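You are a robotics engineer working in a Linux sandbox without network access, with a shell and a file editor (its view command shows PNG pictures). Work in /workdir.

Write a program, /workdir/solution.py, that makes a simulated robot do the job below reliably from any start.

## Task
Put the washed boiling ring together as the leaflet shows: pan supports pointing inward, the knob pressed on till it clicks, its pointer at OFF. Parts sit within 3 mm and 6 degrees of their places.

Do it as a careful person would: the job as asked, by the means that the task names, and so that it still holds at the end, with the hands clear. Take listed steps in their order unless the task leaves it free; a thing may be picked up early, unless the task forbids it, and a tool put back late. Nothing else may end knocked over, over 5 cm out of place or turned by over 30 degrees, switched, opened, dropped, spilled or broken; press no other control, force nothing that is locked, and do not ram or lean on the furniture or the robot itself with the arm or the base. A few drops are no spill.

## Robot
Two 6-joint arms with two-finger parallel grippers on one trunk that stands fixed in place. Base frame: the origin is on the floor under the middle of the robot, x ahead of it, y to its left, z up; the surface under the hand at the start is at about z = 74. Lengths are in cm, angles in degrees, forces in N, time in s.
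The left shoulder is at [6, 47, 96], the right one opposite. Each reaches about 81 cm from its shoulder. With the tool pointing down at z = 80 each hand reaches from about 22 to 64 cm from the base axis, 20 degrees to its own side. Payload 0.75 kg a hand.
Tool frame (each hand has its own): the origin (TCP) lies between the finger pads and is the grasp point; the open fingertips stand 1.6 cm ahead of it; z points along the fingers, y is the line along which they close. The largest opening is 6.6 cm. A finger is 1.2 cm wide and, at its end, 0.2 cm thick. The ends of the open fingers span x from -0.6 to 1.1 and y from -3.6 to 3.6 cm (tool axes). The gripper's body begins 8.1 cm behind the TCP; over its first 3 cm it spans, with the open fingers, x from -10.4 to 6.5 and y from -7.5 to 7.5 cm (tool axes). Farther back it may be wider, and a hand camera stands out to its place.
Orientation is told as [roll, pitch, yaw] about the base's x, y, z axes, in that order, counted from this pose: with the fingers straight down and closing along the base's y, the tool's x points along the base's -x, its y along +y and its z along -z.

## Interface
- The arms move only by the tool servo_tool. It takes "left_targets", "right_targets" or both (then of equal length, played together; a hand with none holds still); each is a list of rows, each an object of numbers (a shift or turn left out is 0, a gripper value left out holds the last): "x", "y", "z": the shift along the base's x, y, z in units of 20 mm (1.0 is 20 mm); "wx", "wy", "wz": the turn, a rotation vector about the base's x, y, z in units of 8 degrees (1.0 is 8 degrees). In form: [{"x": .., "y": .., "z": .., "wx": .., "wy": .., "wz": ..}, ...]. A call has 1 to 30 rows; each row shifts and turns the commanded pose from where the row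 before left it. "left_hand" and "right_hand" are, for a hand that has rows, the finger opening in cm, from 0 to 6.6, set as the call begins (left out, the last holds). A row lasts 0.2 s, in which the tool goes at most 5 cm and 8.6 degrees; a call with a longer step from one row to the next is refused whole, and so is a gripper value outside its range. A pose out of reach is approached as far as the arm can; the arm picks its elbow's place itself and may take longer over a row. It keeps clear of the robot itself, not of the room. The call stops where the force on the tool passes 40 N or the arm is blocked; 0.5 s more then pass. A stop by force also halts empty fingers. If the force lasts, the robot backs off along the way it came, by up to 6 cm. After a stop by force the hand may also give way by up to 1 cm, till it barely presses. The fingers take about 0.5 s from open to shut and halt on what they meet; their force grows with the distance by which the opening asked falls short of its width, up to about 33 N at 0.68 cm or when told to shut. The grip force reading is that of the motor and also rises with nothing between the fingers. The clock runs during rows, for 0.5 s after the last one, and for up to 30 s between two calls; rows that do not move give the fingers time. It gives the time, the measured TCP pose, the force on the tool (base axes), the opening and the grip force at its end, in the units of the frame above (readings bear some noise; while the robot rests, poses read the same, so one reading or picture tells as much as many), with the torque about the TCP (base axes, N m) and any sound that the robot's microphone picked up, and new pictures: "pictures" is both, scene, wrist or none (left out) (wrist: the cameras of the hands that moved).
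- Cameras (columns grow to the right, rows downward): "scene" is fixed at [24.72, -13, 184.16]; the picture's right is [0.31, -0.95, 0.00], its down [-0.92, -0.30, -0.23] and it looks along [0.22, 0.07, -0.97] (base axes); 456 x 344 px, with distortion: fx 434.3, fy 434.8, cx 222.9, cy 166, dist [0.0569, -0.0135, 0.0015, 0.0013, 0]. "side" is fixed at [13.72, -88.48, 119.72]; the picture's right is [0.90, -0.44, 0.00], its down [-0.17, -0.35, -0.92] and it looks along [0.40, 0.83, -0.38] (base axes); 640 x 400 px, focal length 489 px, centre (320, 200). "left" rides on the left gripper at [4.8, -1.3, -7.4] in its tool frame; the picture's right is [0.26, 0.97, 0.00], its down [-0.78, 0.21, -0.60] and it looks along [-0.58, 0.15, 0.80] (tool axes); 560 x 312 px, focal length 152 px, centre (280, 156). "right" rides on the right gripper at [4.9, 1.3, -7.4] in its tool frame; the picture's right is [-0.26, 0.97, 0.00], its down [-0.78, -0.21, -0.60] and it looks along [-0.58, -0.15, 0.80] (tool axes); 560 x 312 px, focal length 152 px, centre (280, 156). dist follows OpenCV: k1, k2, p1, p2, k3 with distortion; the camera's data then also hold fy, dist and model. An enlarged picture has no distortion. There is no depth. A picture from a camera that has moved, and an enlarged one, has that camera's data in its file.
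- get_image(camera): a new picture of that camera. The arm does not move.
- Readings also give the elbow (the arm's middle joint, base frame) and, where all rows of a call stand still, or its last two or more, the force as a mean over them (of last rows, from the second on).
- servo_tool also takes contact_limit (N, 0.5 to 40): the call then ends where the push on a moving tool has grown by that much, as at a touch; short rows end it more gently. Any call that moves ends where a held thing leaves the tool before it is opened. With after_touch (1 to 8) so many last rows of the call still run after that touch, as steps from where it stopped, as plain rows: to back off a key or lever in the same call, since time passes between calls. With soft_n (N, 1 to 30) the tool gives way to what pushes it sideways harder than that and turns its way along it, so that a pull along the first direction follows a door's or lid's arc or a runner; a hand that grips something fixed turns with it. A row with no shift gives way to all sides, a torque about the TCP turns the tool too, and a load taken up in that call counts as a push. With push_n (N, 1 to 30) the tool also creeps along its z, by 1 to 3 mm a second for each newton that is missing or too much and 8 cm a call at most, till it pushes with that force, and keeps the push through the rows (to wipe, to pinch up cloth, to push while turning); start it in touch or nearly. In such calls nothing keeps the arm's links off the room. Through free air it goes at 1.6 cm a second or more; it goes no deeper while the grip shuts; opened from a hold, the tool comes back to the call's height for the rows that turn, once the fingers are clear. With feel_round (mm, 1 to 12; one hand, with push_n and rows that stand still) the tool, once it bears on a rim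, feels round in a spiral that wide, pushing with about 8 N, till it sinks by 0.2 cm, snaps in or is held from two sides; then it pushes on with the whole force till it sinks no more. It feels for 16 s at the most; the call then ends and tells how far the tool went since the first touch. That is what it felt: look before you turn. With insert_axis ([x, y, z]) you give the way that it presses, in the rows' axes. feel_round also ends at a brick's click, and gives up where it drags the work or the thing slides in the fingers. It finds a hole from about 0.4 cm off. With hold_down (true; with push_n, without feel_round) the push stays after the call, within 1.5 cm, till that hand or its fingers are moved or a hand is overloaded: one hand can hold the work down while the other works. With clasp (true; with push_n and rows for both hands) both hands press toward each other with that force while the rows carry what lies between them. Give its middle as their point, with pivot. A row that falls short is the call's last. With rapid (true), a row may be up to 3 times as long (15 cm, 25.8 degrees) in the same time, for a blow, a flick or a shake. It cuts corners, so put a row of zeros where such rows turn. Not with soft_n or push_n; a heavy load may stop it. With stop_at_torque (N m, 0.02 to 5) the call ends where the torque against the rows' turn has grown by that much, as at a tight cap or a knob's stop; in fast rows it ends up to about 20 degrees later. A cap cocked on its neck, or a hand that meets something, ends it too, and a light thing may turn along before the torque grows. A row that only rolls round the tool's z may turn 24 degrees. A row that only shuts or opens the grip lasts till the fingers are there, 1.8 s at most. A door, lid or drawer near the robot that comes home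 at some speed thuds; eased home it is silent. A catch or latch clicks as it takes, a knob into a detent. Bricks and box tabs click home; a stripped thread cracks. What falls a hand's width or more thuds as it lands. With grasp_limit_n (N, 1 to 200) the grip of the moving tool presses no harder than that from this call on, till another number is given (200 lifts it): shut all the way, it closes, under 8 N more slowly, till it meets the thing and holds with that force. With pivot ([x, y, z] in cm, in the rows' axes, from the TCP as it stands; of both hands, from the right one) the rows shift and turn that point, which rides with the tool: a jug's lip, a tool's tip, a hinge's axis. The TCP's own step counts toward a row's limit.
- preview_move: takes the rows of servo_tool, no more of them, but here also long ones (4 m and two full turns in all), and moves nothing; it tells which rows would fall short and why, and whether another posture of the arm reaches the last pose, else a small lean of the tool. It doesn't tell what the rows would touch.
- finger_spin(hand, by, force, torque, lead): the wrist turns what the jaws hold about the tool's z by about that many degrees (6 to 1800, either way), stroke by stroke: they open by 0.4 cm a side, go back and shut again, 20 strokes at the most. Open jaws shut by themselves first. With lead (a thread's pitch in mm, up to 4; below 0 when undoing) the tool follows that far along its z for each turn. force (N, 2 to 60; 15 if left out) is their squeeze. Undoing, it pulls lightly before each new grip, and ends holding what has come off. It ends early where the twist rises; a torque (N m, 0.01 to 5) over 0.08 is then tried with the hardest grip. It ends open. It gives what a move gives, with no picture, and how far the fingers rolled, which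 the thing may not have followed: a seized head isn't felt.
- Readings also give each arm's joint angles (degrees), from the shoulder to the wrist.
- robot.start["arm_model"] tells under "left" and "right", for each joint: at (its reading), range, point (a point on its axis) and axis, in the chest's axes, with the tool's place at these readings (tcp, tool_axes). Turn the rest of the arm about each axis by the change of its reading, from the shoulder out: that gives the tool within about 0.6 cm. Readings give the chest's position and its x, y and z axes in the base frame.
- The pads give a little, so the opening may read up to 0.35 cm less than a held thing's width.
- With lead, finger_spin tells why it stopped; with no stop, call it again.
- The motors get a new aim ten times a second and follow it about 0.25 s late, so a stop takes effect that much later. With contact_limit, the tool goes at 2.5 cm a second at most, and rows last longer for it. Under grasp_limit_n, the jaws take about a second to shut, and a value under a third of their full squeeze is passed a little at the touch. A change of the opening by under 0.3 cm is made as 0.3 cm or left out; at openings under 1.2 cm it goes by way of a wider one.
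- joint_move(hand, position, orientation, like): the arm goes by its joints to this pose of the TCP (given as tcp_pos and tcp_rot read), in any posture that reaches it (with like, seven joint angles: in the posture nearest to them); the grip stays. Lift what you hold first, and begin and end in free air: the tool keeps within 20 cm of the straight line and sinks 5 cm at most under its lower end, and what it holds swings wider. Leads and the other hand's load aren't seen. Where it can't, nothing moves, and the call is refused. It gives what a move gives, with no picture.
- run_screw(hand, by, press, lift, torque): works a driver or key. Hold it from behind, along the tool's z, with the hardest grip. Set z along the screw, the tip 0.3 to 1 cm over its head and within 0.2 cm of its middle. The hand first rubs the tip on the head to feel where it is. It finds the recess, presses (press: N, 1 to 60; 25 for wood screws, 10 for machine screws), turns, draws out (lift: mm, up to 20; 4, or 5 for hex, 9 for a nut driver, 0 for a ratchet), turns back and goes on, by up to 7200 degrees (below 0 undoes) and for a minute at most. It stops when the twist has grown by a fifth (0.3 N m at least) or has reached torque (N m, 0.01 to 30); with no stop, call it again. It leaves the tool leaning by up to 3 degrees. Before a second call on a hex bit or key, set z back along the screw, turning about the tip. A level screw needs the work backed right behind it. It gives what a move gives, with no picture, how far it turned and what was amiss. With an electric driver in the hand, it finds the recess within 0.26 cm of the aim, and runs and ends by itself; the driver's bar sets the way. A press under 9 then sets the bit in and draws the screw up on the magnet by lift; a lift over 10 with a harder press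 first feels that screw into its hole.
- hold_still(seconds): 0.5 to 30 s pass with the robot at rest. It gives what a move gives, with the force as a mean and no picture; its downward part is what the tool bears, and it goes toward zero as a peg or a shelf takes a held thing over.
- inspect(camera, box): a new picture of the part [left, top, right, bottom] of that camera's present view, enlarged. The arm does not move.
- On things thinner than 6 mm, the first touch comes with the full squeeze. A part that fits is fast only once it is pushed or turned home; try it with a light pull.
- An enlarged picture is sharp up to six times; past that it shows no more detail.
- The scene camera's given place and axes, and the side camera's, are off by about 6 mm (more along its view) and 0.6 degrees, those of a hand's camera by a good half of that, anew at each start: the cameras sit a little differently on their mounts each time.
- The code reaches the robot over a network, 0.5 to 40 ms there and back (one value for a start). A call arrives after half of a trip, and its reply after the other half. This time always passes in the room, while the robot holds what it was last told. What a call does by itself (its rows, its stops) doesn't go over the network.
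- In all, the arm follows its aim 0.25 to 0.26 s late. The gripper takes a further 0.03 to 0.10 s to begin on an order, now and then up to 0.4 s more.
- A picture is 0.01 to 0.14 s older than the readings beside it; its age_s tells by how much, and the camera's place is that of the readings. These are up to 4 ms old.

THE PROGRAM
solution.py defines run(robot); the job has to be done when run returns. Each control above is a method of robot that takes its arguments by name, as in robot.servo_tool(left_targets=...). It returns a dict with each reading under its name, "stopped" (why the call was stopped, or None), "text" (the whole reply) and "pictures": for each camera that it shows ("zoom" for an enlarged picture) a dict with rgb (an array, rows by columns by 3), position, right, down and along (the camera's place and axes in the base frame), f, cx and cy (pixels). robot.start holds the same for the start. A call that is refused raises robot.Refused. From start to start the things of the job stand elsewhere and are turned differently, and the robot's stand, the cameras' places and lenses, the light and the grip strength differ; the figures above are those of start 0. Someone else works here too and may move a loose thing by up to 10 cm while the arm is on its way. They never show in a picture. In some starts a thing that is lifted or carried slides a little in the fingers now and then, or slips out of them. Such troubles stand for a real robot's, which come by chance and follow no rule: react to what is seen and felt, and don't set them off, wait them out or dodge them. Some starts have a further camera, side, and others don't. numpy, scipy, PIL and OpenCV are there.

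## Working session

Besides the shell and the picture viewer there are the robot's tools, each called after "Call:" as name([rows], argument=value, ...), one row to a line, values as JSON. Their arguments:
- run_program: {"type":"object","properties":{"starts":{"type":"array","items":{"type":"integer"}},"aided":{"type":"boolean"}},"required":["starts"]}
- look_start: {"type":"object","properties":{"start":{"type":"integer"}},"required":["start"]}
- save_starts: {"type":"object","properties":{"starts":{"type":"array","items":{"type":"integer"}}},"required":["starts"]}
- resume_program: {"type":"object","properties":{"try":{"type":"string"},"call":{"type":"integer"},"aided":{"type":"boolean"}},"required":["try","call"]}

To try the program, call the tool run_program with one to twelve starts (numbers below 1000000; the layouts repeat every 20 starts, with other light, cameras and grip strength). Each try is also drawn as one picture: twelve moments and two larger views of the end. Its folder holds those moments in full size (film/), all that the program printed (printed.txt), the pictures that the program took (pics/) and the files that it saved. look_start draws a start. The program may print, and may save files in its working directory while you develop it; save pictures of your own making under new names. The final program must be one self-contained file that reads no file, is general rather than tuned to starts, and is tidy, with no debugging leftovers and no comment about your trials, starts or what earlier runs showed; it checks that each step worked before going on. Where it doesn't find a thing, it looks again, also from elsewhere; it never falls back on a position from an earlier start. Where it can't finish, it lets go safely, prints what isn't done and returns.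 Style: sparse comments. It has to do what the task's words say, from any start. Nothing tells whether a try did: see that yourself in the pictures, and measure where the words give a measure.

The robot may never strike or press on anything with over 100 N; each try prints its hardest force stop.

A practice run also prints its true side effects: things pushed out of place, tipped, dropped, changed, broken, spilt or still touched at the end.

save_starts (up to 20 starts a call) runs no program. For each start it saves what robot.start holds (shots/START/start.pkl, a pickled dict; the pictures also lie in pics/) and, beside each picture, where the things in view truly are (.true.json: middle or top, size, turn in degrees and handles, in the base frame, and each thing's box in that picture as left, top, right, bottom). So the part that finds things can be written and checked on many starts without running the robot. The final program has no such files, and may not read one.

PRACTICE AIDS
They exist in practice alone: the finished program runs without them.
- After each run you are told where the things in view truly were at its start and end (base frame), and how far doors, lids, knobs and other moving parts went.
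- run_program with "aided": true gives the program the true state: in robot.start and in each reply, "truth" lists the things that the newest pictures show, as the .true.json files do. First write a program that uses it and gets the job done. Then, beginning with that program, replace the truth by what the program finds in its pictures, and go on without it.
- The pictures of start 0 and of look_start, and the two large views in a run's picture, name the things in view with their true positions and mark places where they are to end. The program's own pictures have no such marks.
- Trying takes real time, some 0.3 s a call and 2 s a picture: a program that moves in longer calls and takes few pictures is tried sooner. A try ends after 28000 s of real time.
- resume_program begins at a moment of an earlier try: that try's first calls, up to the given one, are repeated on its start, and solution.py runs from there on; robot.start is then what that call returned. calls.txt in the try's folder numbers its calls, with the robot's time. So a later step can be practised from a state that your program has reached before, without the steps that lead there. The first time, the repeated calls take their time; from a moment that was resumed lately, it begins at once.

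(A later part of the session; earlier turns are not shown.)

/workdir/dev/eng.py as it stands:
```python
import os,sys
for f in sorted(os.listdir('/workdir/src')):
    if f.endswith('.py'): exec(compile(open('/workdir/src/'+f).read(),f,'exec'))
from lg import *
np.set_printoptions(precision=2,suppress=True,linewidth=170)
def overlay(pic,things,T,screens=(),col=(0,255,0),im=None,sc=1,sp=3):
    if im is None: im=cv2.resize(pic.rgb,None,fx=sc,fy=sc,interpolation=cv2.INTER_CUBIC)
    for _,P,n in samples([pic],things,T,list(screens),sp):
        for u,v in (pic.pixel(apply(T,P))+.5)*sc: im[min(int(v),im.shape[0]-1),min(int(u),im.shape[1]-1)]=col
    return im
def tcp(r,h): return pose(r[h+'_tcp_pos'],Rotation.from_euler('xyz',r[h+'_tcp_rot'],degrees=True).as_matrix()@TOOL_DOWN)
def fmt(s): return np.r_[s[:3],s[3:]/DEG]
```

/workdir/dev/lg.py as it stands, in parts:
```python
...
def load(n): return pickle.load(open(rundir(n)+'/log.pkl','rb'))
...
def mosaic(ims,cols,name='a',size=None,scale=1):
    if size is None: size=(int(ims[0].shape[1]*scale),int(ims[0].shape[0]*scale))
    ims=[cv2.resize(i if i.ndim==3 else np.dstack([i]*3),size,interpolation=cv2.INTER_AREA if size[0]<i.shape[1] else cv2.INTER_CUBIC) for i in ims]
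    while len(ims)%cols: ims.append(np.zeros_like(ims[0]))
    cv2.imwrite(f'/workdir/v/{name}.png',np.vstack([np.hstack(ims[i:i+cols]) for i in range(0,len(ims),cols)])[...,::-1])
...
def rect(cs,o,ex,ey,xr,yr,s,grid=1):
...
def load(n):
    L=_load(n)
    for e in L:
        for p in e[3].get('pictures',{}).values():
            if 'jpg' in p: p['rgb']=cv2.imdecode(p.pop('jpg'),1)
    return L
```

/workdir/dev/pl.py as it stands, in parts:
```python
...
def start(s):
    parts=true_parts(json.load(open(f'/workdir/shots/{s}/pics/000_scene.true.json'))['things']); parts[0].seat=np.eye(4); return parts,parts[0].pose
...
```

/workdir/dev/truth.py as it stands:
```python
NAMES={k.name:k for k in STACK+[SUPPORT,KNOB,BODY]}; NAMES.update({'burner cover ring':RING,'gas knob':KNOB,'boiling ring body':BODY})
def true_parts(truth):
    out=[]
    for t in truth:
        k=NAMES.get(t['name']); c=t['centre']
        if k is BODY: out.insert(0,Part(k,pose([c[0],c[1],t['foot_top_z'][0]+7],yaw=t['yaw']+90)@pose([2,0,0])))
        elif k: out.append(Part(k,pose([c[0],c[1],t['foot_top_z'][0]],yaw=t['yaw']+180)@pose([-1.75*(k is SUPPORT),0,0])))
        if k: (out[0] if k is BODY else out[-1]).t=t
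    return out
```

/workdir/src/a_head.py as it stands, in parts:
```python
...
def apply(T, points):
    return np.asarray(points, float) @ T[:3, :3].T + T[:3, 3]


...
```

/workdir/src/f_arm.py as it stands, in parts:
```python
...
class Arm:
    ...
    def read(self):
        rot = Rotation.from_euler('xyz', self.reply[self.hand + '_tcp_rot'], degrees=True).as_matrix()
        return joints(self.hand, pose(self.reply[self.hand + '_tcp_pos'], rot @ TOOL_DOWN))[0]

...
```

View /workdir/start0/pics/000_scene.png

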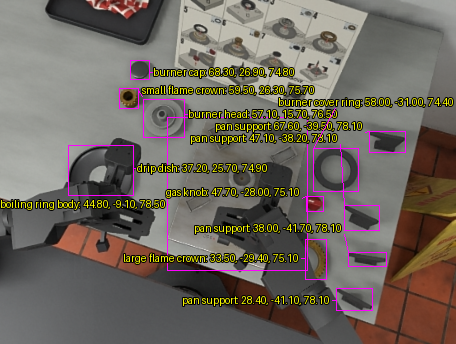

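View /workdir/start0/pics/000_side.png

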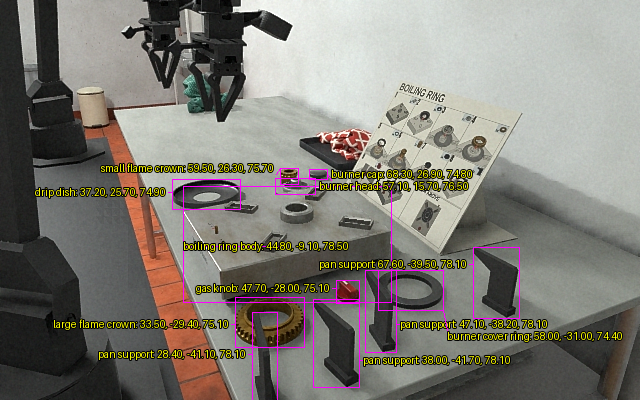

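```bash
cd /workdir; cut -c1-170 runs/015_start0/dbg.txt | grep -v '   body' | head -120
```

```text
CAL left [-0.16 -0.43 -0.40 2.55 2.15 0.94] [46.68 -8.06 81.83] tilt 0.0 yaw 1.1 true [46.80 -9.07 81.00] tilt 0.0 yaw 1.0
CAL right [-0.33 -0.44 -0.36 3.59 -0.42 -1.49] [46.59 -8.30 81.47] tilt 0.0 yaw 1.3 true [46.80 -9.07 81.00] tilt 0.0 yaw 1.0
TAKE drip dish left lean 21 w 0.3 at [36.85 26.53 74.47] tilt 0.0 yaw 129.9 #44 t=97
   part #48 m=0.87 n=449 d[-0.3 0.0 -0.1 -0.2 -0.2 -0.0] [-8.73 34.75 -7.10] tilt 0.3 yaw 128.5  TRUE c[-8.99 34.93 -6.10] err[0.26 -0.18 -0.10] tilt 0
   part #52 m=0.84 n=474 d[-0.1 -0.0 0.0 0.1 0.2 -0.0] [-8.66 34.73 -7.10] tilt 0.1 yaw 128.5  TRUE c[-8.99 34.93 -6.10] err[0.34 -0.20 -0.10] tilt 0
   settle True #53 [-0.05 -0.11 -0.07]
   settle True #55 [0.02 0.07 0.07]
   load #60 m=0.81 n=429 d[0.3 0.1 -0.2 1.8 -0.0 0.9] gap 0.07 tilt 1.8 F [0 -0 -7]
 SEAT [0.00 0.00 0.00] tilt 0.0 yaw -10.0
   load #66 m=0.77 n=430 d[-0.0 0.0 0.0 0.2 0.1 -0.0] gap 0.07 tilt 0.4 F [-9 12 -3]
      load in body [-0.07 0.28 6.96] tilt 0.4 yaw -10.0  TRUE c[-0.10 0.27 7.80] err[0.03 0.01 0.06] tilt 0
   load #70 m=0.76 n=431 d[-0.0 0.0 0.0 0.0 -0.0 -0.0] gap 0.07 tilt 0.6 F [0 -1 2]
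      load in body [-0.18 0.13 3.59] tilt 0.1 yaw -10.5  TRUE c[-0.20 0.07 4.40] err[0.02 0.06 0.09] tilt 0
   settle True #74 [0.01 -0.06 -0.13]
   load #77 m=0.79 n=432 d[0.0 -0.0 -0.0 0.0 0.0 0.0] gap 0.07 tilt 0.3 F [4 -5 0]
      load in body [-0.03 -0.06 2.43] tilt 0.4 yaw -10.0  TRUE c[-0.00 -0.13 3.30] err[-0.03 0.07 0.03] tilt 1
   settle True #78 [-0.04 -0.01 -0.03]
   pressed #79 [-0.04 0.00 0.20] F [2 -5 4]
   load #82 m=0.73 n=429 d[-0.0 -0.0 -0.0 -0.2 -0.2 -0.0] gap 0.07 tilt 0.2 F [2 -3 5]
      load in body [-0.13 0.03 0.05] tilt 0.1 yaw -10.3  TRUE c[-0.10 -0.03 0.90] err[-0.03 0.06 0.05] tilt 0
   part #87 m=0.82 n=428 d[-0.1 -0.0 0.0 0.2 -0.1 -0.0] [-0.12 -0.03 0.03] tilt 0.3 yaw -10.0  TRUE c[-0.10 -0.03 0.90] err[-0.02 0.00 0.03] tilt 0
TAKE burner head left lean -35 w 2.6 at [56.86 16.52 74.47] tilt 0.0 yaw 9.9 #87 t=151
   part #94 m=0.88 n=661 d[0.1 -0.1 -0.1 0.4 -0.2 -0.0] [10.81 24.69 -6.95] tilt 0.4 yaw 8.6  TRUE c[10.73 24.58 -4.50] err[0.08 0.10 0.05] tilt 0
   part #98 m=0.85 n=641 d[-0.0 -0.0 0.0 0.1 -0.1 -0.0] [10.81 24.66 -6.92] tilt 0.5 yaw 8.6  TRUE c[10.73 24.58 -4.50] err[0.07 0.05 0.08] tilt 0
   settle False #102 [0.00 -0.03 -0.00]
   settle True #103 [-0.07 0.07 0.01]
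   load #108 m=0.80 n=572 d[0.1 -0.0 -0.0 -0.1 -0.1 0.0] gap 2.48 tilt 0.6 F [2 -1 -6]
 SEAT [0.00 0.00 0.20] tilt 0.0 yaw -60.0
   load #113 m=0.81 n=570 d[-0.0 -0.0 -0.0 -0.1 0.2 0.0] gap 2.48 tilt 0.7 F [-1 2 0]
      load in body [-0.10 -0.05 5.87] tilt 0.2 yaw -60.5  TRUE c[-0.10 -0.13 8.30] err[-0.00 0.09 0.07] tilt 0
   load #117 m=0.77 n=560 d[0.0 0.0 0.0 -0.0 -0.0 -0.0] gap 2.48 tilt 0.4 F [0 -2 2]
      load in body [-0.14 0.07 3.51] tilt 0.0 yaw -60.2  TRUE c[-0.10 -0.03 6.00] err[-0.04 0.11 0.01] tilt 0
   settle False #124 [-0.05 -0.05 -0.14]
   load #127 m=0.82 n=570 d[-0.0 0.0 0.0 0.1 0.0 0.0] gap 2.48 tilt 0.2 F [6 -8 -2]
      load in body [-0.05 -0.04 2.45] tilt 0.1 yaw -59.9  TRUE c[-0.00 -0.13 4.90] err[-0.05 0.10 0.05] tilt 0
   settle True #132 [-0.03 -0.04 0.07]
   pressed #133 [0.21 -0.30 1.75] F [0 1 12]
   load #136 m=0.78 n=554 d[-0.4 -0.0 0.0 -0.1 5.0 0.0] gap 2.48 tilt 3.3 F [0 1 10]
      load in body [0.06 -0.03 1.90] tilt 3.5 yaw -60.0  TRUE c[0.10 -0.24 4.40] err[0.03 0.07 -0.00] tilt 3
   part #141 m=0.87 n=699 d[-0.1 -0.0 0.2 -0.1 -0.0 -0.0] [-0.08 0.02 0.42] tilt 0.0 yaw -59.9  TRUE c[-0.10 -0.03 2.90] err[0.02 0.05 0.02] tilt 0
TAKE large flame crown right lean 14 w 1.8 at [32.95 -28.89 74.47] tilt 0.0 yaw 119.9 #143 t=231
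   part #147 m=0.83 n=642 d[-0.3 -0.5 -0.4 -0.5 -0.4 -0.0] [-13.76 -19.95 -7.29] tilt 0.6 yaw 118.1  TRUE c[-13.65 -20.10 -5.90] err[-0.11 0.14 -0.29] tilt 0
   part #151 m=0.77 n=624 d[-0.2 -0.0 0.1 -0.1 -0.3 -0.0] [-13.67 -20.08 -7.19] tilt 0.9 yaw 118.1  TRUE c[-13.65 -20.10 -5.90] err[-0.02 0.01 -0.19] tilt 0
   settle True #152 [0.08 0.03 -0.07]
   settle True #154 [0.03 -0.08 -0.02]
   load #159 m=0.70 n=533 d[0.1 0.0 0.1 -1.1 0.6 0.2] gap 1.75 tilt 1.5 F [-0 0 -10]
 SEAT [0.00 0.00 2.60] tilt 0.0 yaw -110.0
   load #166 m=0.78 n=536 d[-0.0 0.0 0.0 -0.1 0.3 -0.0] gap 1.75 tilt 1.2 F [-10 -9 -6]
      load in body [-0.14 -0.34 7.75] tilt 1.1 yaw -110.0  TRUE c[-0.11 -0.43 8.80] err[-0.02 0.10 0.05] tilt 1
   load #170 m=0.76 n=532 d[-0.0 0.0 0.0 0.2 0.1 -0.0] gap 1.75 tilt 0.5 F [2 0 0]
      load in body [0.06 0.14 5.29] tilt 0.3 yaw -109.7  TRUE c[0.10 0.06 6.40] err[-0.05 0.07 -0.01] tilt 0
   settle True #172 [-0.03 -0.02 -0.13]
   load #175 m=0.77 n=532 d[0.0 -0.0 0.0 -0.1 -0.3 0.0] gap 1.75 tilt 0.1 F [-2 -1 -1]
      load in body [-0.07 -0.04 4.06] tilt 0.2 yaw -110.0  TRUE c[-0.00 -0.13 5.10] err[-0.06 0.10 0.06] tilt 0
   settle False #182 [-0.02 -0.03 -0.06]
   pressed #183 [-0.00 -0.05 0.20] F [1 -0 5]
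   load #186 m=0.80 n=531 d[-0.0 0.0 0.0 -0.1 0.5 -0.0] gap 1.75 tilt 0.5 F [1 -0 5]
      load in body [0.05 -0.04 3.19] tilt 0.6 yaw -110.2  TRUE c[-0.00 -0.13 4.30] err[0.06 0.08 -0.01] tilt 0
   part #191 m=0.84 n=588 d[0.1 0.1 0.3 0.3 0.4 0.0] [0.04 -0.07 2.82] tilt 0.6 yaw -110.0  TRUE c[-0.00 -0.13 3.90] err[0.03 0.06 0.02] tilt 0
TAKE cover ring right lean -7 w 1.7 at [57.79 -30.53 74.47] tilt 0.0 yaw -170.1 #191 t=295
   part #197 m=0.94 n=333 d[-0.5 -0.4 0.2 -0.2 0.7 -0.0] [10.92 -21.90 -6.67] tilt 0.7 yaw -171.9  TRUE c[10.82 -22.13 -6.60] err[0.10 0.22 0.36] tilt 0
   part #201 m=0.86 n=313 d[0.0 0.2 0.0 -0.1 0.2 -0.0] [10.94 -22.05 -6.67] tilt 0.9 yaw -171.9  TRUE c[10.82 -22.13 -6.60] err[0.12 0.07 0.36] tilt 0
   settle True #202 [-0.10 -0.02 -0.06]
   settle True #205 [-0.02 -0.01 -0.05]
   load #210 m=0.88 n=276 d[-0.0 0.0 -0.0 -0.2 0.6 -0.1] gap 1.62 tilt 0.9 F [1 1 -7]
 SEAT [0.00 0.00 4.20] tilt 0.0 yaw -160.0
   load #215 m=0.93 n=278 d[-0.0 0.0 0.0 -0.0 -0.2 -0.0] gap 1.62 tilt 0.4 F [-10 -7 -2]
      load in body [-0.04 -0.08 8.76] tilt 0.1 yaw -160.7  TRUE c[-0.00 -0.13 9.10] err[-0.04 0.05 0.09] tilt 0
   load #219 m=0.94 n=277 d[-0.0 0.0 -0.0 -0.0 -0.0 -0.0] gap 1.62 tilt 0.1 F [0 0 1]
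      load in body [0.03 0.02 6.55] tilt 0.4 yaw -159.9  TRUE c[0.10 -0.04 6.90] err[-0.06 0.05 0.08] tilt 0
   settle True #223 [0.02 -0.03 0.10]
   load #226 m=0.93 n=276 d[-0.0 -0.0 -0.0 -0.1 0.1 -0.0] gap 1.62 tilt 0.5 F [6 4 -6]
      load in body [0.05 -0.03 5.60] tilt 0.2 yaw -159.9  TRUE c[0.10 -0.14 5.90] err[-0.05 0.11 0.13] tilt 0
   settle True #229 [0.03 0.02 -0.10]
   pressed #230 [0.04 0.02 0.53] F [1 1 8]
   load #233 m=0.94 n=272 d[-0.0 0.0 -0.0 -0.0 0.0 -0.0] gap 1.58 tilt 0.7 F [1 0 9]
      load in body [0.04 0.05 5.06] tilt 0.3 yaw -160.1  TRUE c[-0.00 -0.03 5.40] err[0.04 0.08 0.09] tilt 0
   part #238 m=0.92 n=282 d[-0.1 -0.1 0.3 -0.2 -0.3 -0.0] [0.01 0.23 4.50] tilt 0.3 yaw -160.2  TRUE c[0.00 0.17 4.90] err[0.01 0.06 0.03] tilt 0
TAKE small flame crown left lean -14 w 4.6 at [59.21 27.11 74.47] tilt 0.0 yaw -20.1 #239 t=362
   part #243 m=0.81 n=336 d[0.0 -0.2 -0.0 -0.2 0.1 -0.0] [13.68 35.02 -6.96] tilt 0.2 yaw -22.0  TRUE c[13.32 35.14 -5.30] err[0.37 -0.12 0.04] tilt 0
   part #247 m=0.67 n=363 d[0.0 -0.0 0.0 -0.0 0.1 -0.0] [13.71 34.98 -6.92] tilt 0.2 yaw -22.0  TRUE c[13.32 35.14 -5.30] err[0.40 -0.16 0.08] tilt 0
   settle True #249 [0.06 -0.02 -0.03]
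   settle True #251 [0.01 -0.03 -0.01]
   load #256 m=0.67 n=385 d[0.1 0.0 -0.0 0.1 -0.1 -0.0] gap 4.49 tilt 0.8 F [2 -1 -6]
 LAY [32.00 -3.00 81.38] tilt 0.0 yaw -60.0
   load #262 m=0.69 n=385 d[-0.0 0.0 0.0 0.0 -0.0 0.0] gap 4.49 tilt 0.3 F [-0 -2 2]
   settle True #263 [-0.11 -0.07 0.00]
   pressed #264 [-0.10 0.05 0.16] F [-3 5 6]
TAKE small flame crown right lean -7 w 4.6 at [32.00 -3.00 81.38] tilt 0.0 yaw 60.0 #267 t=408
   part #271 m=0.72 n=309 d[-0.2 0.0 -0.2 -0.3 -0.5 -0.0] [-14.58 5.87 -0.24] tilt 0.6 yaw 58.1  TRUE c[-14.70 5.82 1.70] err[0.11 0.04 -0.24] tilt 0
   part #275 m=0.75 n=305 d[-0.0 0.0 -0.0 0.0 0.0 0.0] [-14.61 5.88 -0.28] tilt 0.6 yaw 58.1  TRUE c[-14.70 5.82 1.70] err[0.07 0.05 -0.28] tilt 0
   settle True #276 [-0.04 0.09 -0.00]
   settle True #278 [0.00 -0.09 -0.13]
   load #283 m=0.67 n=401 d[0.0 0.0 0.1 0.4 0.5 0.0] gap 4.49 tilt 0.3 F [0 2 -6]
 SEAT [0.00 0.00 2.60] tilt 0.0 yaw 40.0
   load #288 m=0.68 n=315 d[0.0 -0.0 -0.0 -0.1 0.5 0.0] gap 4.49 tilt 0.4 F [-9 -10 -4]
      load in body [0.29 -0.19 8.70] tilt 0.4 yaw 39.7  TRUE c[0.30 -0.14 10.40] err[0.00 -0.05 -0.00] tilt 0
   load #292 m=0.72 n=353 d[0.0 0.0 0.0 -0.0 -0.5 0.0] gap 4.49 tilt 0.4 F [2 2 2]
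      load in body [-0.13 0.15 6.70] tilt 0.3 yaw 40.2  TRUE c[-0.20 0.17 8.40] err[0.06 -0.03 0.00] tilt 0
   settle True #293 [-0.00 0.04 0.04]
   load #296 m=0.67 n=347 d[-0.0 0.0 -0.0 0.2 0.4 -0.0] gap 4.49 tilt 0.4 F [1 1 2]
      load in body [-0.05 0.06 5.75] tilt 0.2 yaw 40.3  TRUE c[-0.10 0.07 7.40] err[0.05 0.00 0.05] tilt 1
   settle True #299 [-0.01 0.01 -0.11]
   pressed #300 [0.03 -0.02 0.33] F [2 2 2]
   load #303 m=0.68 n=382 d[-0.1 0.0 0.0 -0.1 0.4 -0.0] gap 4.49 tilt 0.4 F [0 1 5]
      load in body [0.00 -0.02 2.86] tilt 0.5 yaw 39.9  TRUE c[-0.00 -0.03 4.50] err[0.01 0.03 0.06] tilt 1
   part #308 m=0.74 n=348 d[0.0 0.1 0.3 -0.0 -0.1 0.0] [-0.05 0.04 2.83] tilt 0.3 yaw 40.1  TRUE c[-0.00 -0.03 4.50] err[-0.05 0.07 0.03] tilt 0
TAKE burner cap left lean -35 w 5.0 at [68.10 27.64 74.47] tilt 0.0 yaw -0.1 #309 t=462
   part #313 m=0.76 n=194 d[-0.1 -0.1 0.2 -0.1 0.1 -0.0] [22.55 35.40 -6.75] tilt 0.1 yaw -2.0  TRUE c[22.12 35.58 -6.20] err[0.43 -0.18 0.30] tilt 0
   part #317 m=0.71 n=238 d[0.1 0.0 -0.0 -0.0 -0.7 0.0] [22.63 35.43 -6.76] tilt 0.7 yaw -2.0  TRUE c[22.12 35.58 -6.20] err[0.50 -0.15 0.29] tilt 0
   settle True #318 [0.02 -0.04 -0.06]
   settle True #319 [0.03 0.07 0.13]
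   load #324 m=0.68 n=243 d[-0.0 0.0 0.0 1.0 -2.6 0.0] gap 4.85 tilt 3.0 F [9 -4 -6]
 SEAT [0.00 0.00 5.30] tilt 0.0 yaw -60.0
   load #329 m=0.62 n=105 d[0.0 -0.0 -0.2 -1.5 5.0 -0.1] gap 4.82 tilt 4.7 F [-5 6 -0]
      load in body [-0.45 -0.10 10.29] tilt 4.6 yaw -60.0  TRUE c[-0.40 -0.13 10.90] err[0.01 -0.02 0.24] tilt 4
   load #333 m=0.58 n=154 d[-0.0 0.0 0.0 0.3 -0.1 0.0] gap 4.82 tilt 0.8 F [13 -15 -2]
      load in body [0.16 0.30 7.02] tilt 0.9 yaw -60.0  TRUE c[0.20 0.26 7.60] err[-0.04 0.03 0.27] tilt 0
   settle True #337 [-0.01 0.07 0.09]
   load #340 m=0.59 n=160 d[-0.0 0.0 0.0 -0.0 0.0 -0.0] gap 4.82 tilt 0.2 F [-5 6 0]
```

```bash
cd /workdir; cat dev/x3.py dev/x2.py; cat runs/018_start1/printed.txt | cut -c1-600 | head -40; cat dev/ba.py
```

```text
def run(robot):
    R=Recorder(robot); A={h:Arm(R,h) for h in SIDE}
    def go(a,T,**k):
        q0=a.angles(); q1=a.solve(T); n=int(max(1,abs(q1-q0).max()/DEG/5)); a.follow([q0+(q1-q0)*t for t in np.arange(1,n+1)/n],**k)
    try:
        for h in SIDE: go(A[h],pose([20,50*SIDE[h],106],TOOL_DOWN))
        R.tag='survey'; p=overhead(R,74); cv2.imwrite('over.png',p.rgb[...,::-1])
        print(len(R.log))
    except Trouble as e: print(e)
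    finally: R.dump()
def run(robot):
    R=Recorder(robot); rng=np.random.RandomState(3); A={h:Arm(R,h) for h in SIDE}
    def go(a,T,**k):
        q0=a.angles(); q1=a.solve(T); n=int(max(1,abs(q1-q0).max()/DEG/5)); a.follow([q0+(q1-q0)*t for t in np.arange(1,n+1)/n],**k)
    def qr(r,h): return np.array(r[h+'_joint angles'])[[0,1,3,4,5,6]]*[-SIDE[h],1,1,-SIDE[h],1,-SIDE[h]]
    try:
        go(A['left'],pose([20,50,106],TOOL_DOWN))
        h,p,lean='right',[53,0,92],35
        a=A[h]; v=np.array(p)-shoulder(h); b=np.arctan2(v[1],v[0])
        T=pose(p,turn(np.array([np.sin(b),-np.cos(b),0])*lean*DEG)@turn(UP*b)@TOOL_DOWN); go(a,T); a.reply=R.hold_still(seconds=2)
        for j,d in ((4,.15),(0,.08),(2,.25)):
            q0=qr(a.reply,h); p0=np.array(a.reply[h+'_tcp_pos']); c0=a.aim.copy(); print('joint',j)
            for s in [1]*6+[-1]*6:
                g=a.aim+np.eye(6)[j]*s*d*DEG; a.send([g+np.eye(6)[5]*1.5*DEG,g,g]); r1=a.reply; a.reply=R.hold_still(seconds=1)
                print(round((a.aim-c0)[j]/DEG,2),qr(r1,h)-q0,r1[h+'_tcp_pos']-p0,'|',qr(a.reply,h)-q0,a.reply[h+'_tcp_pos']-p0)
    except Trouble as e: print(e)
    finally: R.dump()
done cpu 0
from eng import *
class V:
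    """pictures of one camera pose; T = group pose in camera; build(p)->(things,screens)"""
    def __init__(s,pictures,T,build,cov): s.pics=sorted(pictures,key=lambda p:-p.f); s.T=T; s.T0=T.copy(); s.build=build; s.info=np.linalg.inv(cov)
def bundle(views,p,free,widths=(3,2,1.5,1.2,1,1),sd=.15,sp=4,verbose=True):
    p=dict(p); p0=dict(p); n=len(free)
    for w in widths:
        S=np.eye(n)/sd**2; g=-np.array([p[k]-p0[k] for k in free])/sd**2; back=[]; tot=[]
        for v in views:
            T=v.T; eye=inv(T)[:3,3]; f=v.pics[0].f
            things,screens=v.build(p); step=lambda q:sp*norm(q-eye)/f
            P,Tg=edge_points(things,eye,step)
            D=[]
            for k in free:
                for e in (1e-5,-1e-5,1e-7,-1e-7):
                    Q=edge_points(v.build(dict(p,**{k:p[k]+e}))[0],eye,step)[0]
                    if Q.shape==P.shape and abs(Q-P).max()<30*abs(e): D.append((Q-P)/e); break
                else: D.append(0*P)
            D=np.stack(D,-1) if n else np.zeros(P.shape+(0,))
            X=apply(T,P); free_=(X[:,2]>2)&np.any([q.inside(q.pixel(X)) for q in v.pics],0)
            free_[free_]=~hidden(things,P[free_],eye); free_[free_]=~hidden(screens,X[free_],np.zeros(3))
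            rows=[]
            for q in v.pics:
                uv=q.pixel(X); t=(q.pixel(X+.01*Tg@T[:3,:3].T)-uv)*norm(X)[:,None]*100/q.f
                m=free_&q.inside(uv)&(norm(t)>.25); free_&=~q.inside(uv)
                if not m.any(): continue
                nn=t[m,::-1]*[-1,1]/norm(t[m])[:,None]; x=X[m]
                sl=np.c_[nn,-(nn*x[:,:2]).sum(1)/x[:,2]]*q.f/x[:,2:]@T[:3,:3]
                pl,pw,_=q.crossings(uv[m],nn,int(3*w+1))
                K=pw*np.exp(-.5*(pl/w)**2); ms=K.sum(1); tg=(K*pl).sum(1)/(ms+1e-9)
                rows.append((np.c_[sl,np.cross(P[m],sl)],np.einsum('ni,nik->nk',sl,D[m]),tg,ms**2/(ms**2+.1)*q.f/f,K.max(1)))
            if not rows: back.append(None); continue
            A,B,r,W,km=(np.concatenate(a) for a in zip(*rows)); r=r*1.3
            tot.append(np.mean(km>.2))
            H=A.T@(W[:,None]*A)+v.info; C=A.T@(W[:,None]*B); a=A.T@(W*r)-v.info@change(v.T0,T); Hi=np.linalg.inv(H)
            S+=B.T@(W[:,None]*B)-C.T@Hi@C; g+=B.T@(W*r)-C.T@Hi@a; back.append((Hi,a,C))
        d=np.linalg.solve(S,g) if n else np.zeros(0)
        for k,x in zip(free,d): p[k]+=x
        for v,b in zip(views,back):
            if b: v.T=v.T@nudge(b[0]@(b[1]-b[2]@d))
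    if verbose:
        print('match',np.round(tot,2))
        if n: print(' '.join(f'{k}={p[k]:.3f}({s*1000:.0f})' for k,s in zip(free,np.sqrt(np.diag(np.linalg.inv(S))))))
    return p
def groups(n,hand,tags=None):
    """zoom pictures grouped by stop"""
    out=[]; L=load(n); cur=None
    for i,(name,tag,k,r) in enumerate(L):
        if name in('inspect','get_image'):
            if k['camera']==hand and (tags is None or tag in tags):
                if cur is None: cur=[[],r,i]; out.append(cur)
                cur[0].append(Picture(list(r['pictures'].values())[0]))
        else: cur=None
    return out
```

```bash
cd /workdir/dev; python -c "
from eng import *
L=load('018_start1')
for i,e in enumerate(L):
    if e[0]=='servo_tool':
        k={a:(b if not a.endswith('targets') else (len(b),b[0])) for a,b in e[2].items()}
        print(i,k); print('   ',e[3]['text'][:900].replace('\n',' | '))
print(L[0][3]['text'][:600].replace('\n',' | '))
"; cat ../runs/018_start1/dbg.txt | cut -c1-400
```

```text
2 {'right_targets': (5, {}), 'push_n': 8, 'feel_round': 3, 'insert_axis': [0, 0, -1]}
    time: 555.4 | left_tcp_pos: [19.66, 49.51, 107.35] | left_tcp_rot: [-1.6, -1.7, 0.8] | left_force: [0.3, 0.2, -0.1] | left_mean force: [0.08, -0.01, 0.05] | left_wrist_torque: [0.03, 0.02, 0.0] | left_finger_gap: 6.57 | left_grip_force: 0.0 | left_joint angles: [-13.2, -43.0, 0.0, 122.8, 2.0, 98.9, -12.2] | left_elbow: [-9.71, 43.32, 122.0] | right_tcp_pos: [56.68, 3.61, 84.69] | right_tcp_rot: [-5.5, -48.3, 52.6] | right_force: [5.8, 5.4, 6.4] | right_mean force: [-0.62, -0.82, 7.35] | right_wrist_torque: [-0.08, -0.07, -0.14] | right_finger_gap: 4.37 | right_grip_force: 28.2 | right_joint angles: [44.9, 56.4, 0.0, 52.5, 0.5, 22.6, -5.6] | right_elbow: [26.01, -26.98, 107.69] | right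 joints allow a turn about the tool's z of: [180.0, -170.0] | the right tool went since the first touch: [0.08, 0.06, -0.14] | chest position: [-0.01, 0.01, 95.98] | chest axes: [[1.0, 0.0, 0.0002], [0.0, 1.0, 0.0], [-0.0002, 0.0, 1.0]]
5 {'right_targets': (5, {}), 'right_hand': 6.4}
    time: 558.6 | left_tcp_pos: [19.66, 49.51, 107.35] | left_tcp_rot: [-1.6, -1.7, 0.8] | left_force: [-0.3, 0.3, 0.1] | left_mean force: [0.03, -0.02, 0.09] | left_wrist_torque: [0.01, -0.01, -0.01] | left_finger_gap: 6.57 | left_grip_force: 0.0 | left_joint angles: [-13.2, -43.0, 0.0, 122.8, 2.0, 98.9, -12.2] | left_elbow: [-9.71, 43.32, 122.0] | right_tcp_pos: [56.57, 3.33, 84.2] | right_tcp_rot: [-5.0, -47.6, 52.2] | right_force: [2.8, 1.9, 3.8] | right_mean force: [3.33, 2.55, 4.12] | right_wrist_torque: [0.05, 0.1, 0.0] | right_finger_gap: 6.34 | right_grip_force: 0.2 | right_joint angles: [44.7, 56.4, 0.0, 53.1, 1.3, 22.8, -6.3] | right_elbow: [26.13, -27.1, 107.6] | right joints allow a turn about the tool's z of: [180.0, -170.0] | chest position: [-0.01, 0.01, 95.98] | chest axes: [[1.0, 0.0, 0.0001], [0.0, 1.0, 0.0], [-0.0001, 0.0, 1.0]]
time: 537.6 | left_tcp_pos: [19.66, 49.51, 107.35] | left_tcp_rot: [-1.6, -1.7, 0.8] | left_force: [0.2, -0.1, 1.1] | left_wrist_torque: [0.0, 0.02, 0.04] | left_finger_gap: 6.57 | left_grip_force: 0.0 | left_joint angles: [-13.2, -43.0, 0.0, 122.8, 2.0, 98.9, -12.2] | left_elbow: [-9.71, 43.32, 122.0] | right_tcp_pos: [56.53, 3.57, 85.53] | right_tcp_rot: [-6.0, -47.1, 51.9] | right_force: [-6.8, -7.2, 1.0] | right_wrist_torque: [0.25, -0.19, 0.06] | right_finger_gap: 4.37 | right_grip_force: 27.9 | right_joint angles: [45.4, 55.7, 0.0, 51.7, -2.9, 25.3, -1.9] | right_elbow: [25.79, -27.0, 108.0] | right joints allow a turn a
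[56.53, 3.57, 85.53] [([56.4, 3.7, 85.8], 0), ([42.5, 3.4, 85.1], 0)]
time: 555.4
left_tcp_pos: [19.66, 49.51, 107.35]
left_tcp_rot: [-1.6, -1.7, 0.8]
left_force: [0.3, 0.2, -0.1]
left_mean force: [0.08, -0.01, 0.05]
left_wrist_torque: [0.03, 0.02, 0.0]
left_finger_gap: 6.57
left_grip_force: 0.0
left_joint angles: [-13.2, -43.0, 0.0, 122.8, 2.0, 98.9, -12.2]
left_elbow: [-9.71, 43.32, 122.0]
right_tcp_pos: [56.68, 3.61, 84.69]
right_tcp_rot: [-5.5, -48.3, 52.6]
right_force: [5.8, 5.4, 6.4]
right_mean force: [-0.62, -0.82, 7.35]
right_wrist_torque: [-0.08, -0.07, -0.14]
right_finger_gap: 4.37
right_grip_force: 28.2
right_joint angles: [44.9, 56.4, 0.0, 52.5, 0.5, 22.6, -5.6]
right_elbow: [26.01, -26.98, 107.69]
right joints allow a turn about the tool's z of: [180.0, -170.0]
the right tool went since the first touch: [0.08, 0.06, -0.14]
chest position: [-0.01, 0.01, 95.98]
chest axes: [[1.0, 0.0, 0.0002], [0.0, 1.0, 0.0], [-0.0002, 0.0, 1.0]]
[([56.5, 3.8, 85.2], 0), ([42.5, 3.4, 85.1], 0)]
[56.67, 3.6, 84.69] [5.8, 7.3, 6.6]
[56.57, 3.33, 84.2] [2.8, 1.9, 3.8] [([56.5, 3.8, 85.1], 0), ([42.5, 3.4, 85.1], 0)]
```

```bash
cd /workdir; for r in 016_start0 016_start1 016_start2; do echo $r; tail -12 runs/$r/dbg.txt | cut -c1-200; done; grep -h '   body' runs/016*/dbg.txt | sed 's/.*m=\([0-9.]*\) n=\([0-9]*\).*/\1/' | sort | uniq -c | tr '\n' ' '
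```

```text
016_start0
  File "solution.py", line 1074, in take
    place = self.see_part(arm, arm.look(corners(part)), part, place, [.25, .25, .2], .8, 2)
  File "solution.py", line 1222, in g
    try: r=f(s,*a,**k)
           ~^^^^^^^^^^
  File "solution.py", line 984, in see_part
    part.pose = self.observe(arm, pictures, [part], place, own)
                ~~~~~~~~~~~~^^^^^^^^^^^^^^^^^^^^^^^^^^^^^^^^^^^
  File "solution.py", line 968, in observe
    raise Trouble(f'the {group[0].kind.name} is not where it was')
<run_path>.Trouble: the drip dish is not where it was

016_start1
                speed, touching=touching)
                ^^^^^^^^^^^^^^^^^^^^^^^^^
  File "solution.py", line 624, in follow
    self.send(aims + aims[-1:], speed, gap)
    ~~~~~~~~~^^^^^^^^^^^^^^^^^^^^^^^^^^^^^^
  File "solution.py", line 1222, in g
    try: r=f(s,*a,**k)
           ~^^^^^^^^^^
  File "solution.py", line 610, in send
    raise Trouble(f"the {self.hand} arm stopped: {self.reply['stopped']}")
<run_path>.Trouble: the right arm stopped: stopped in row 6 (right hand): the held thing left the tool; the commanded pose is now the measured one

016_start2
                speed, touching=touching)
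                ^^^^^^^^^^^^^^^^^^^^^^^^^
  File "solution.py", line 624, in follow
    self.send(aims + aims[-1:], speed, gap)
    ~~~~~~~~~^^^^^^^^^^^^^^^^^^^^^^^^^^^^^^
  File "solution.py", line 1222, in g
    try: r=f(s,*a,**k)
           ~^^^^^^^^^^
  File "solution.py", line 610, in send
    raise Trouble(f"the {self.hand} arm stopped: {self.reply['stopped']}")
<run_path>.Trouble: the left arm stopped: stopped in row 9 (left hand): the held thing left the tool; the commanded pose is now the measured one

      1 0.65       3 0.66       1 0.69       1 0.70       3 0.71       4 0.72       4 0.73       6 0.74       5 0.75       2 0.76       3 0.77       4 0.78       1 0.79       4 0.80       1 0.81       5 0.82       4 0.83       6 0.84       7 0.85       5 0.86       8 0.87       4 0.88       5 0.89       4 0.90       6 0.91       3 0.92       4 0.94       1 0.95 
```

```bash
cd /workdir/dev; python -c "
from eng import *
import json
exec(open('truth.py').read())
t=json.load(open('/workdir/shots/0/pics/000_scene.true.json'))
print(t.keys()); 
for x in t['things']: print({k:v for k,v in x.items() if k!='box'})
ims=[]
for s in range(20):
    ims.append(cv2.imread(f'/workdir/shots/{s}/pics/000_scene.png')[...,::-1].copy())
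mosaic(ims,5,scale=.85)
" | cut -c1-260
```

```text
dict_keys(['time_s', 'things'])
{'name': 'boiling ring body', 'centre': [44.8, -9.1, 78.5], 'size': [26.0, 34.0, 9.0], 'yaw': -89.0, 'tilt': 0, 'foot_top_z': [74.0, 83.0]}
{'name': 'pan support', 'centre': [28.4, -41.1, 78.1], 'size': [8.5, 2.0, 8.3], 'yaw': -100.0, 'tilt': 0, 'foot_top_z': [74.0, 82.3]}
{'name': 'pan support', 'centre': [38.0, -41.7, 78.1], 'size': [8.5, 2.0, 8.3], 'yaw': -81.0, 'tilt': 0, 'foot_top_z': [74.0, 82.3]}
{'name': 'pan support', 'centre': [47.1, -38.2, 78.1], 'size': [8.5, 2.0, 8.3], 'yaw': -98.0, 'tilt': 0, 'foot_top_z': [74.0, 82.3]}
{'name': 'pan support', 'centre': [67.6, -39.5, 78.1], 'size': [8.5, 2.0, 8.3], 'yaw': -84.0, 'tilt': 0, 'foot_top_z': [74.0, 82.3]}
{'name': 'drip dish', 'centre': [37.2, 25.7, 74.9], 'size': [16.4, 16.4, 1.8], 'yaw': -109.0, 'tilt': 0, 'foot_top_z': [74.0, 75.8]}
{'name': 'burner head', 'centre': [57.1, 15.7, 76.5], 'size': [10.4, 10.4, 5.0], 'yaw': -91.0, 'tilt': 0, 'foot_top_z': [74.0, 79.0]}
{'name': 'large flame crown', 'centre': [33.5, -29.4, 75.1], 'size': [10.4, 10.4, 2.2], 'yaw': -89.0, 'tilt': 0, 'foot_top_z': [74.0, 76.2]}
{'name': 'burner cover ring', 'centre': [58.0, -31.0, 74.4], 'size': [11.0, 11.0, 0.9], 'yaw': -86.0, 'tilt': 0, 'foot_top_z': [74.0, 74.9]}
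{'name': 'small flame crown', 'centre': [59.5, 26.3, 75.7], 'size': [4.6, 4.6, 3.4], 'yaw': -118.0, 'tilt': 0, 'foot_top_z': [74.0, 77.4]}
{'name': 'burner cap', 'centre': [68.3, 26.9, 74.8], 'size': [5.0, 5.0, 1.7], 'yaw': -84.0, 'tilt': 0, 'foot_top_z': [74.0, 75.7]}
{'name': 'gas knob', 'centre': [47.7, -28.0, 75.1], 'size': [3.8, 3.8, 2.2], 'yaw': -88.0, 'tilt': 0, 'foot_top_z': [74.0, 76.2]}
```

View /workdir/v/a.png

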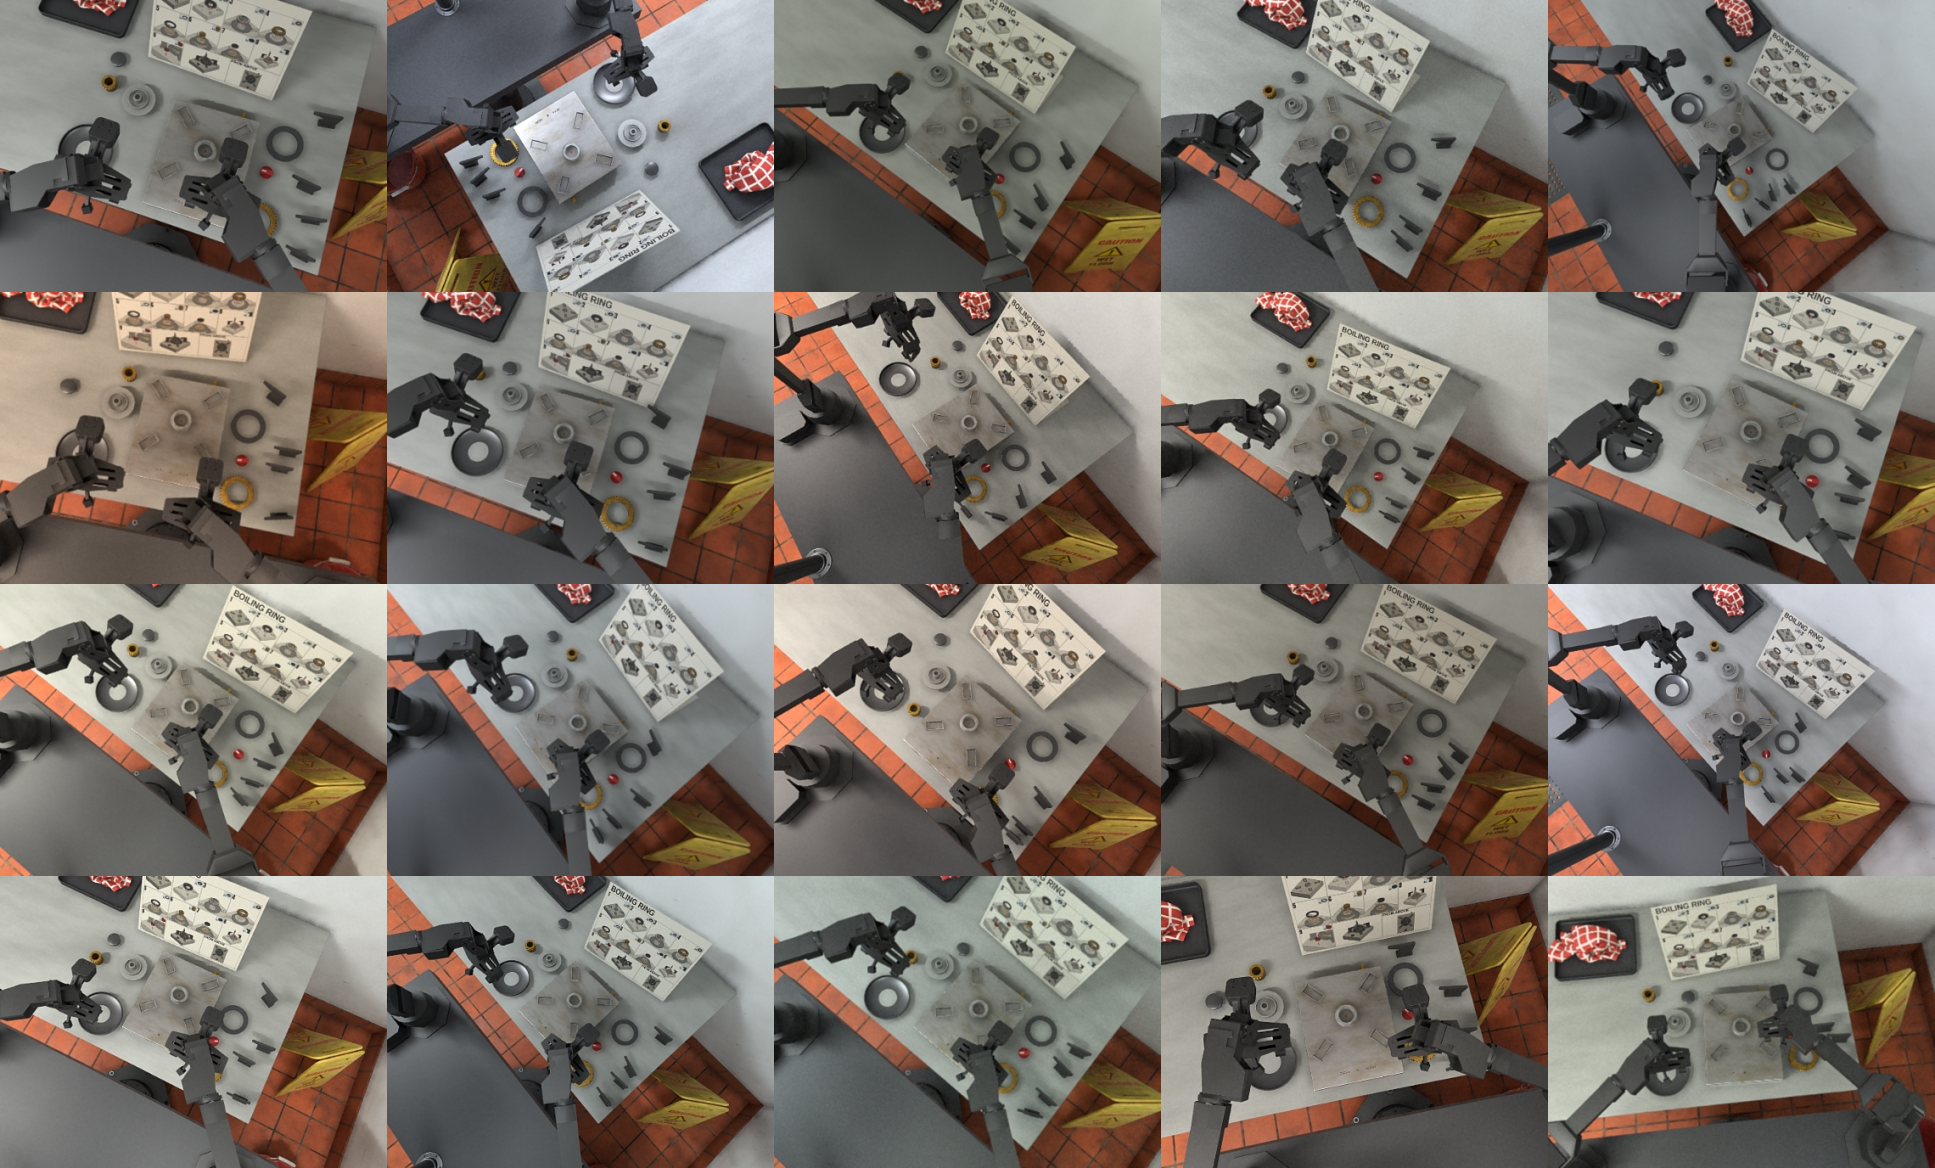

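```bash
cd /workdir/dev; python -c "
from eng import *
import json
exec(open('truth.py').read())
S=pickle.load(open('/workdir/shots/0/start.pkl','rb'))['pictures']
def ray(c,u,v): return np.array(c['position']),np.array(c['along'])+np.array(c['right'])*(u-c['cx'])/c['f']+np.array(c['down'])*(v-c['cy'])/c['f']
def tri(a,b):
    (p,d),(q,e)=ray(S['scene'],*a),ray(S['side'],*b); t=np.linalg.lstsq(np.c_[d,-e],q-p,rcond=None)[0]; return p+t[0]*d,q+t[1]*e
print(tri((320,117),(452,256)),tri((361,14),(523,112)),tri((175,74),(355,194)))
ims=[]
for s in range(20):
    c=pickle.load(open(f'/workdir/shots/{s}/start.pkl','rb'))['pictures']['scene']
    B=true_parts(json.load(open(f'/workdir/shots/{s}/pics/000_scene.true.json'))['things'])[0].pose
    ims.append(rect([c],apply(B,[0,0,-7]),-B[:3,1],B[:3,0],(-40,40),(0,45),4,5))
mosaic(ims,4,scale=1.2)
"
```

```text
(array([ 70.63, -25.36,  73.84]), array([ 71.73, -25.99,  74.37])) (array([ 85.3 , -24.67, 100.1 ]), array([ 85.58, -24.92, 100.34])) (array([71.5 , 16.59, 70.85]), array([74.21, 15.39, 71.66]))
```

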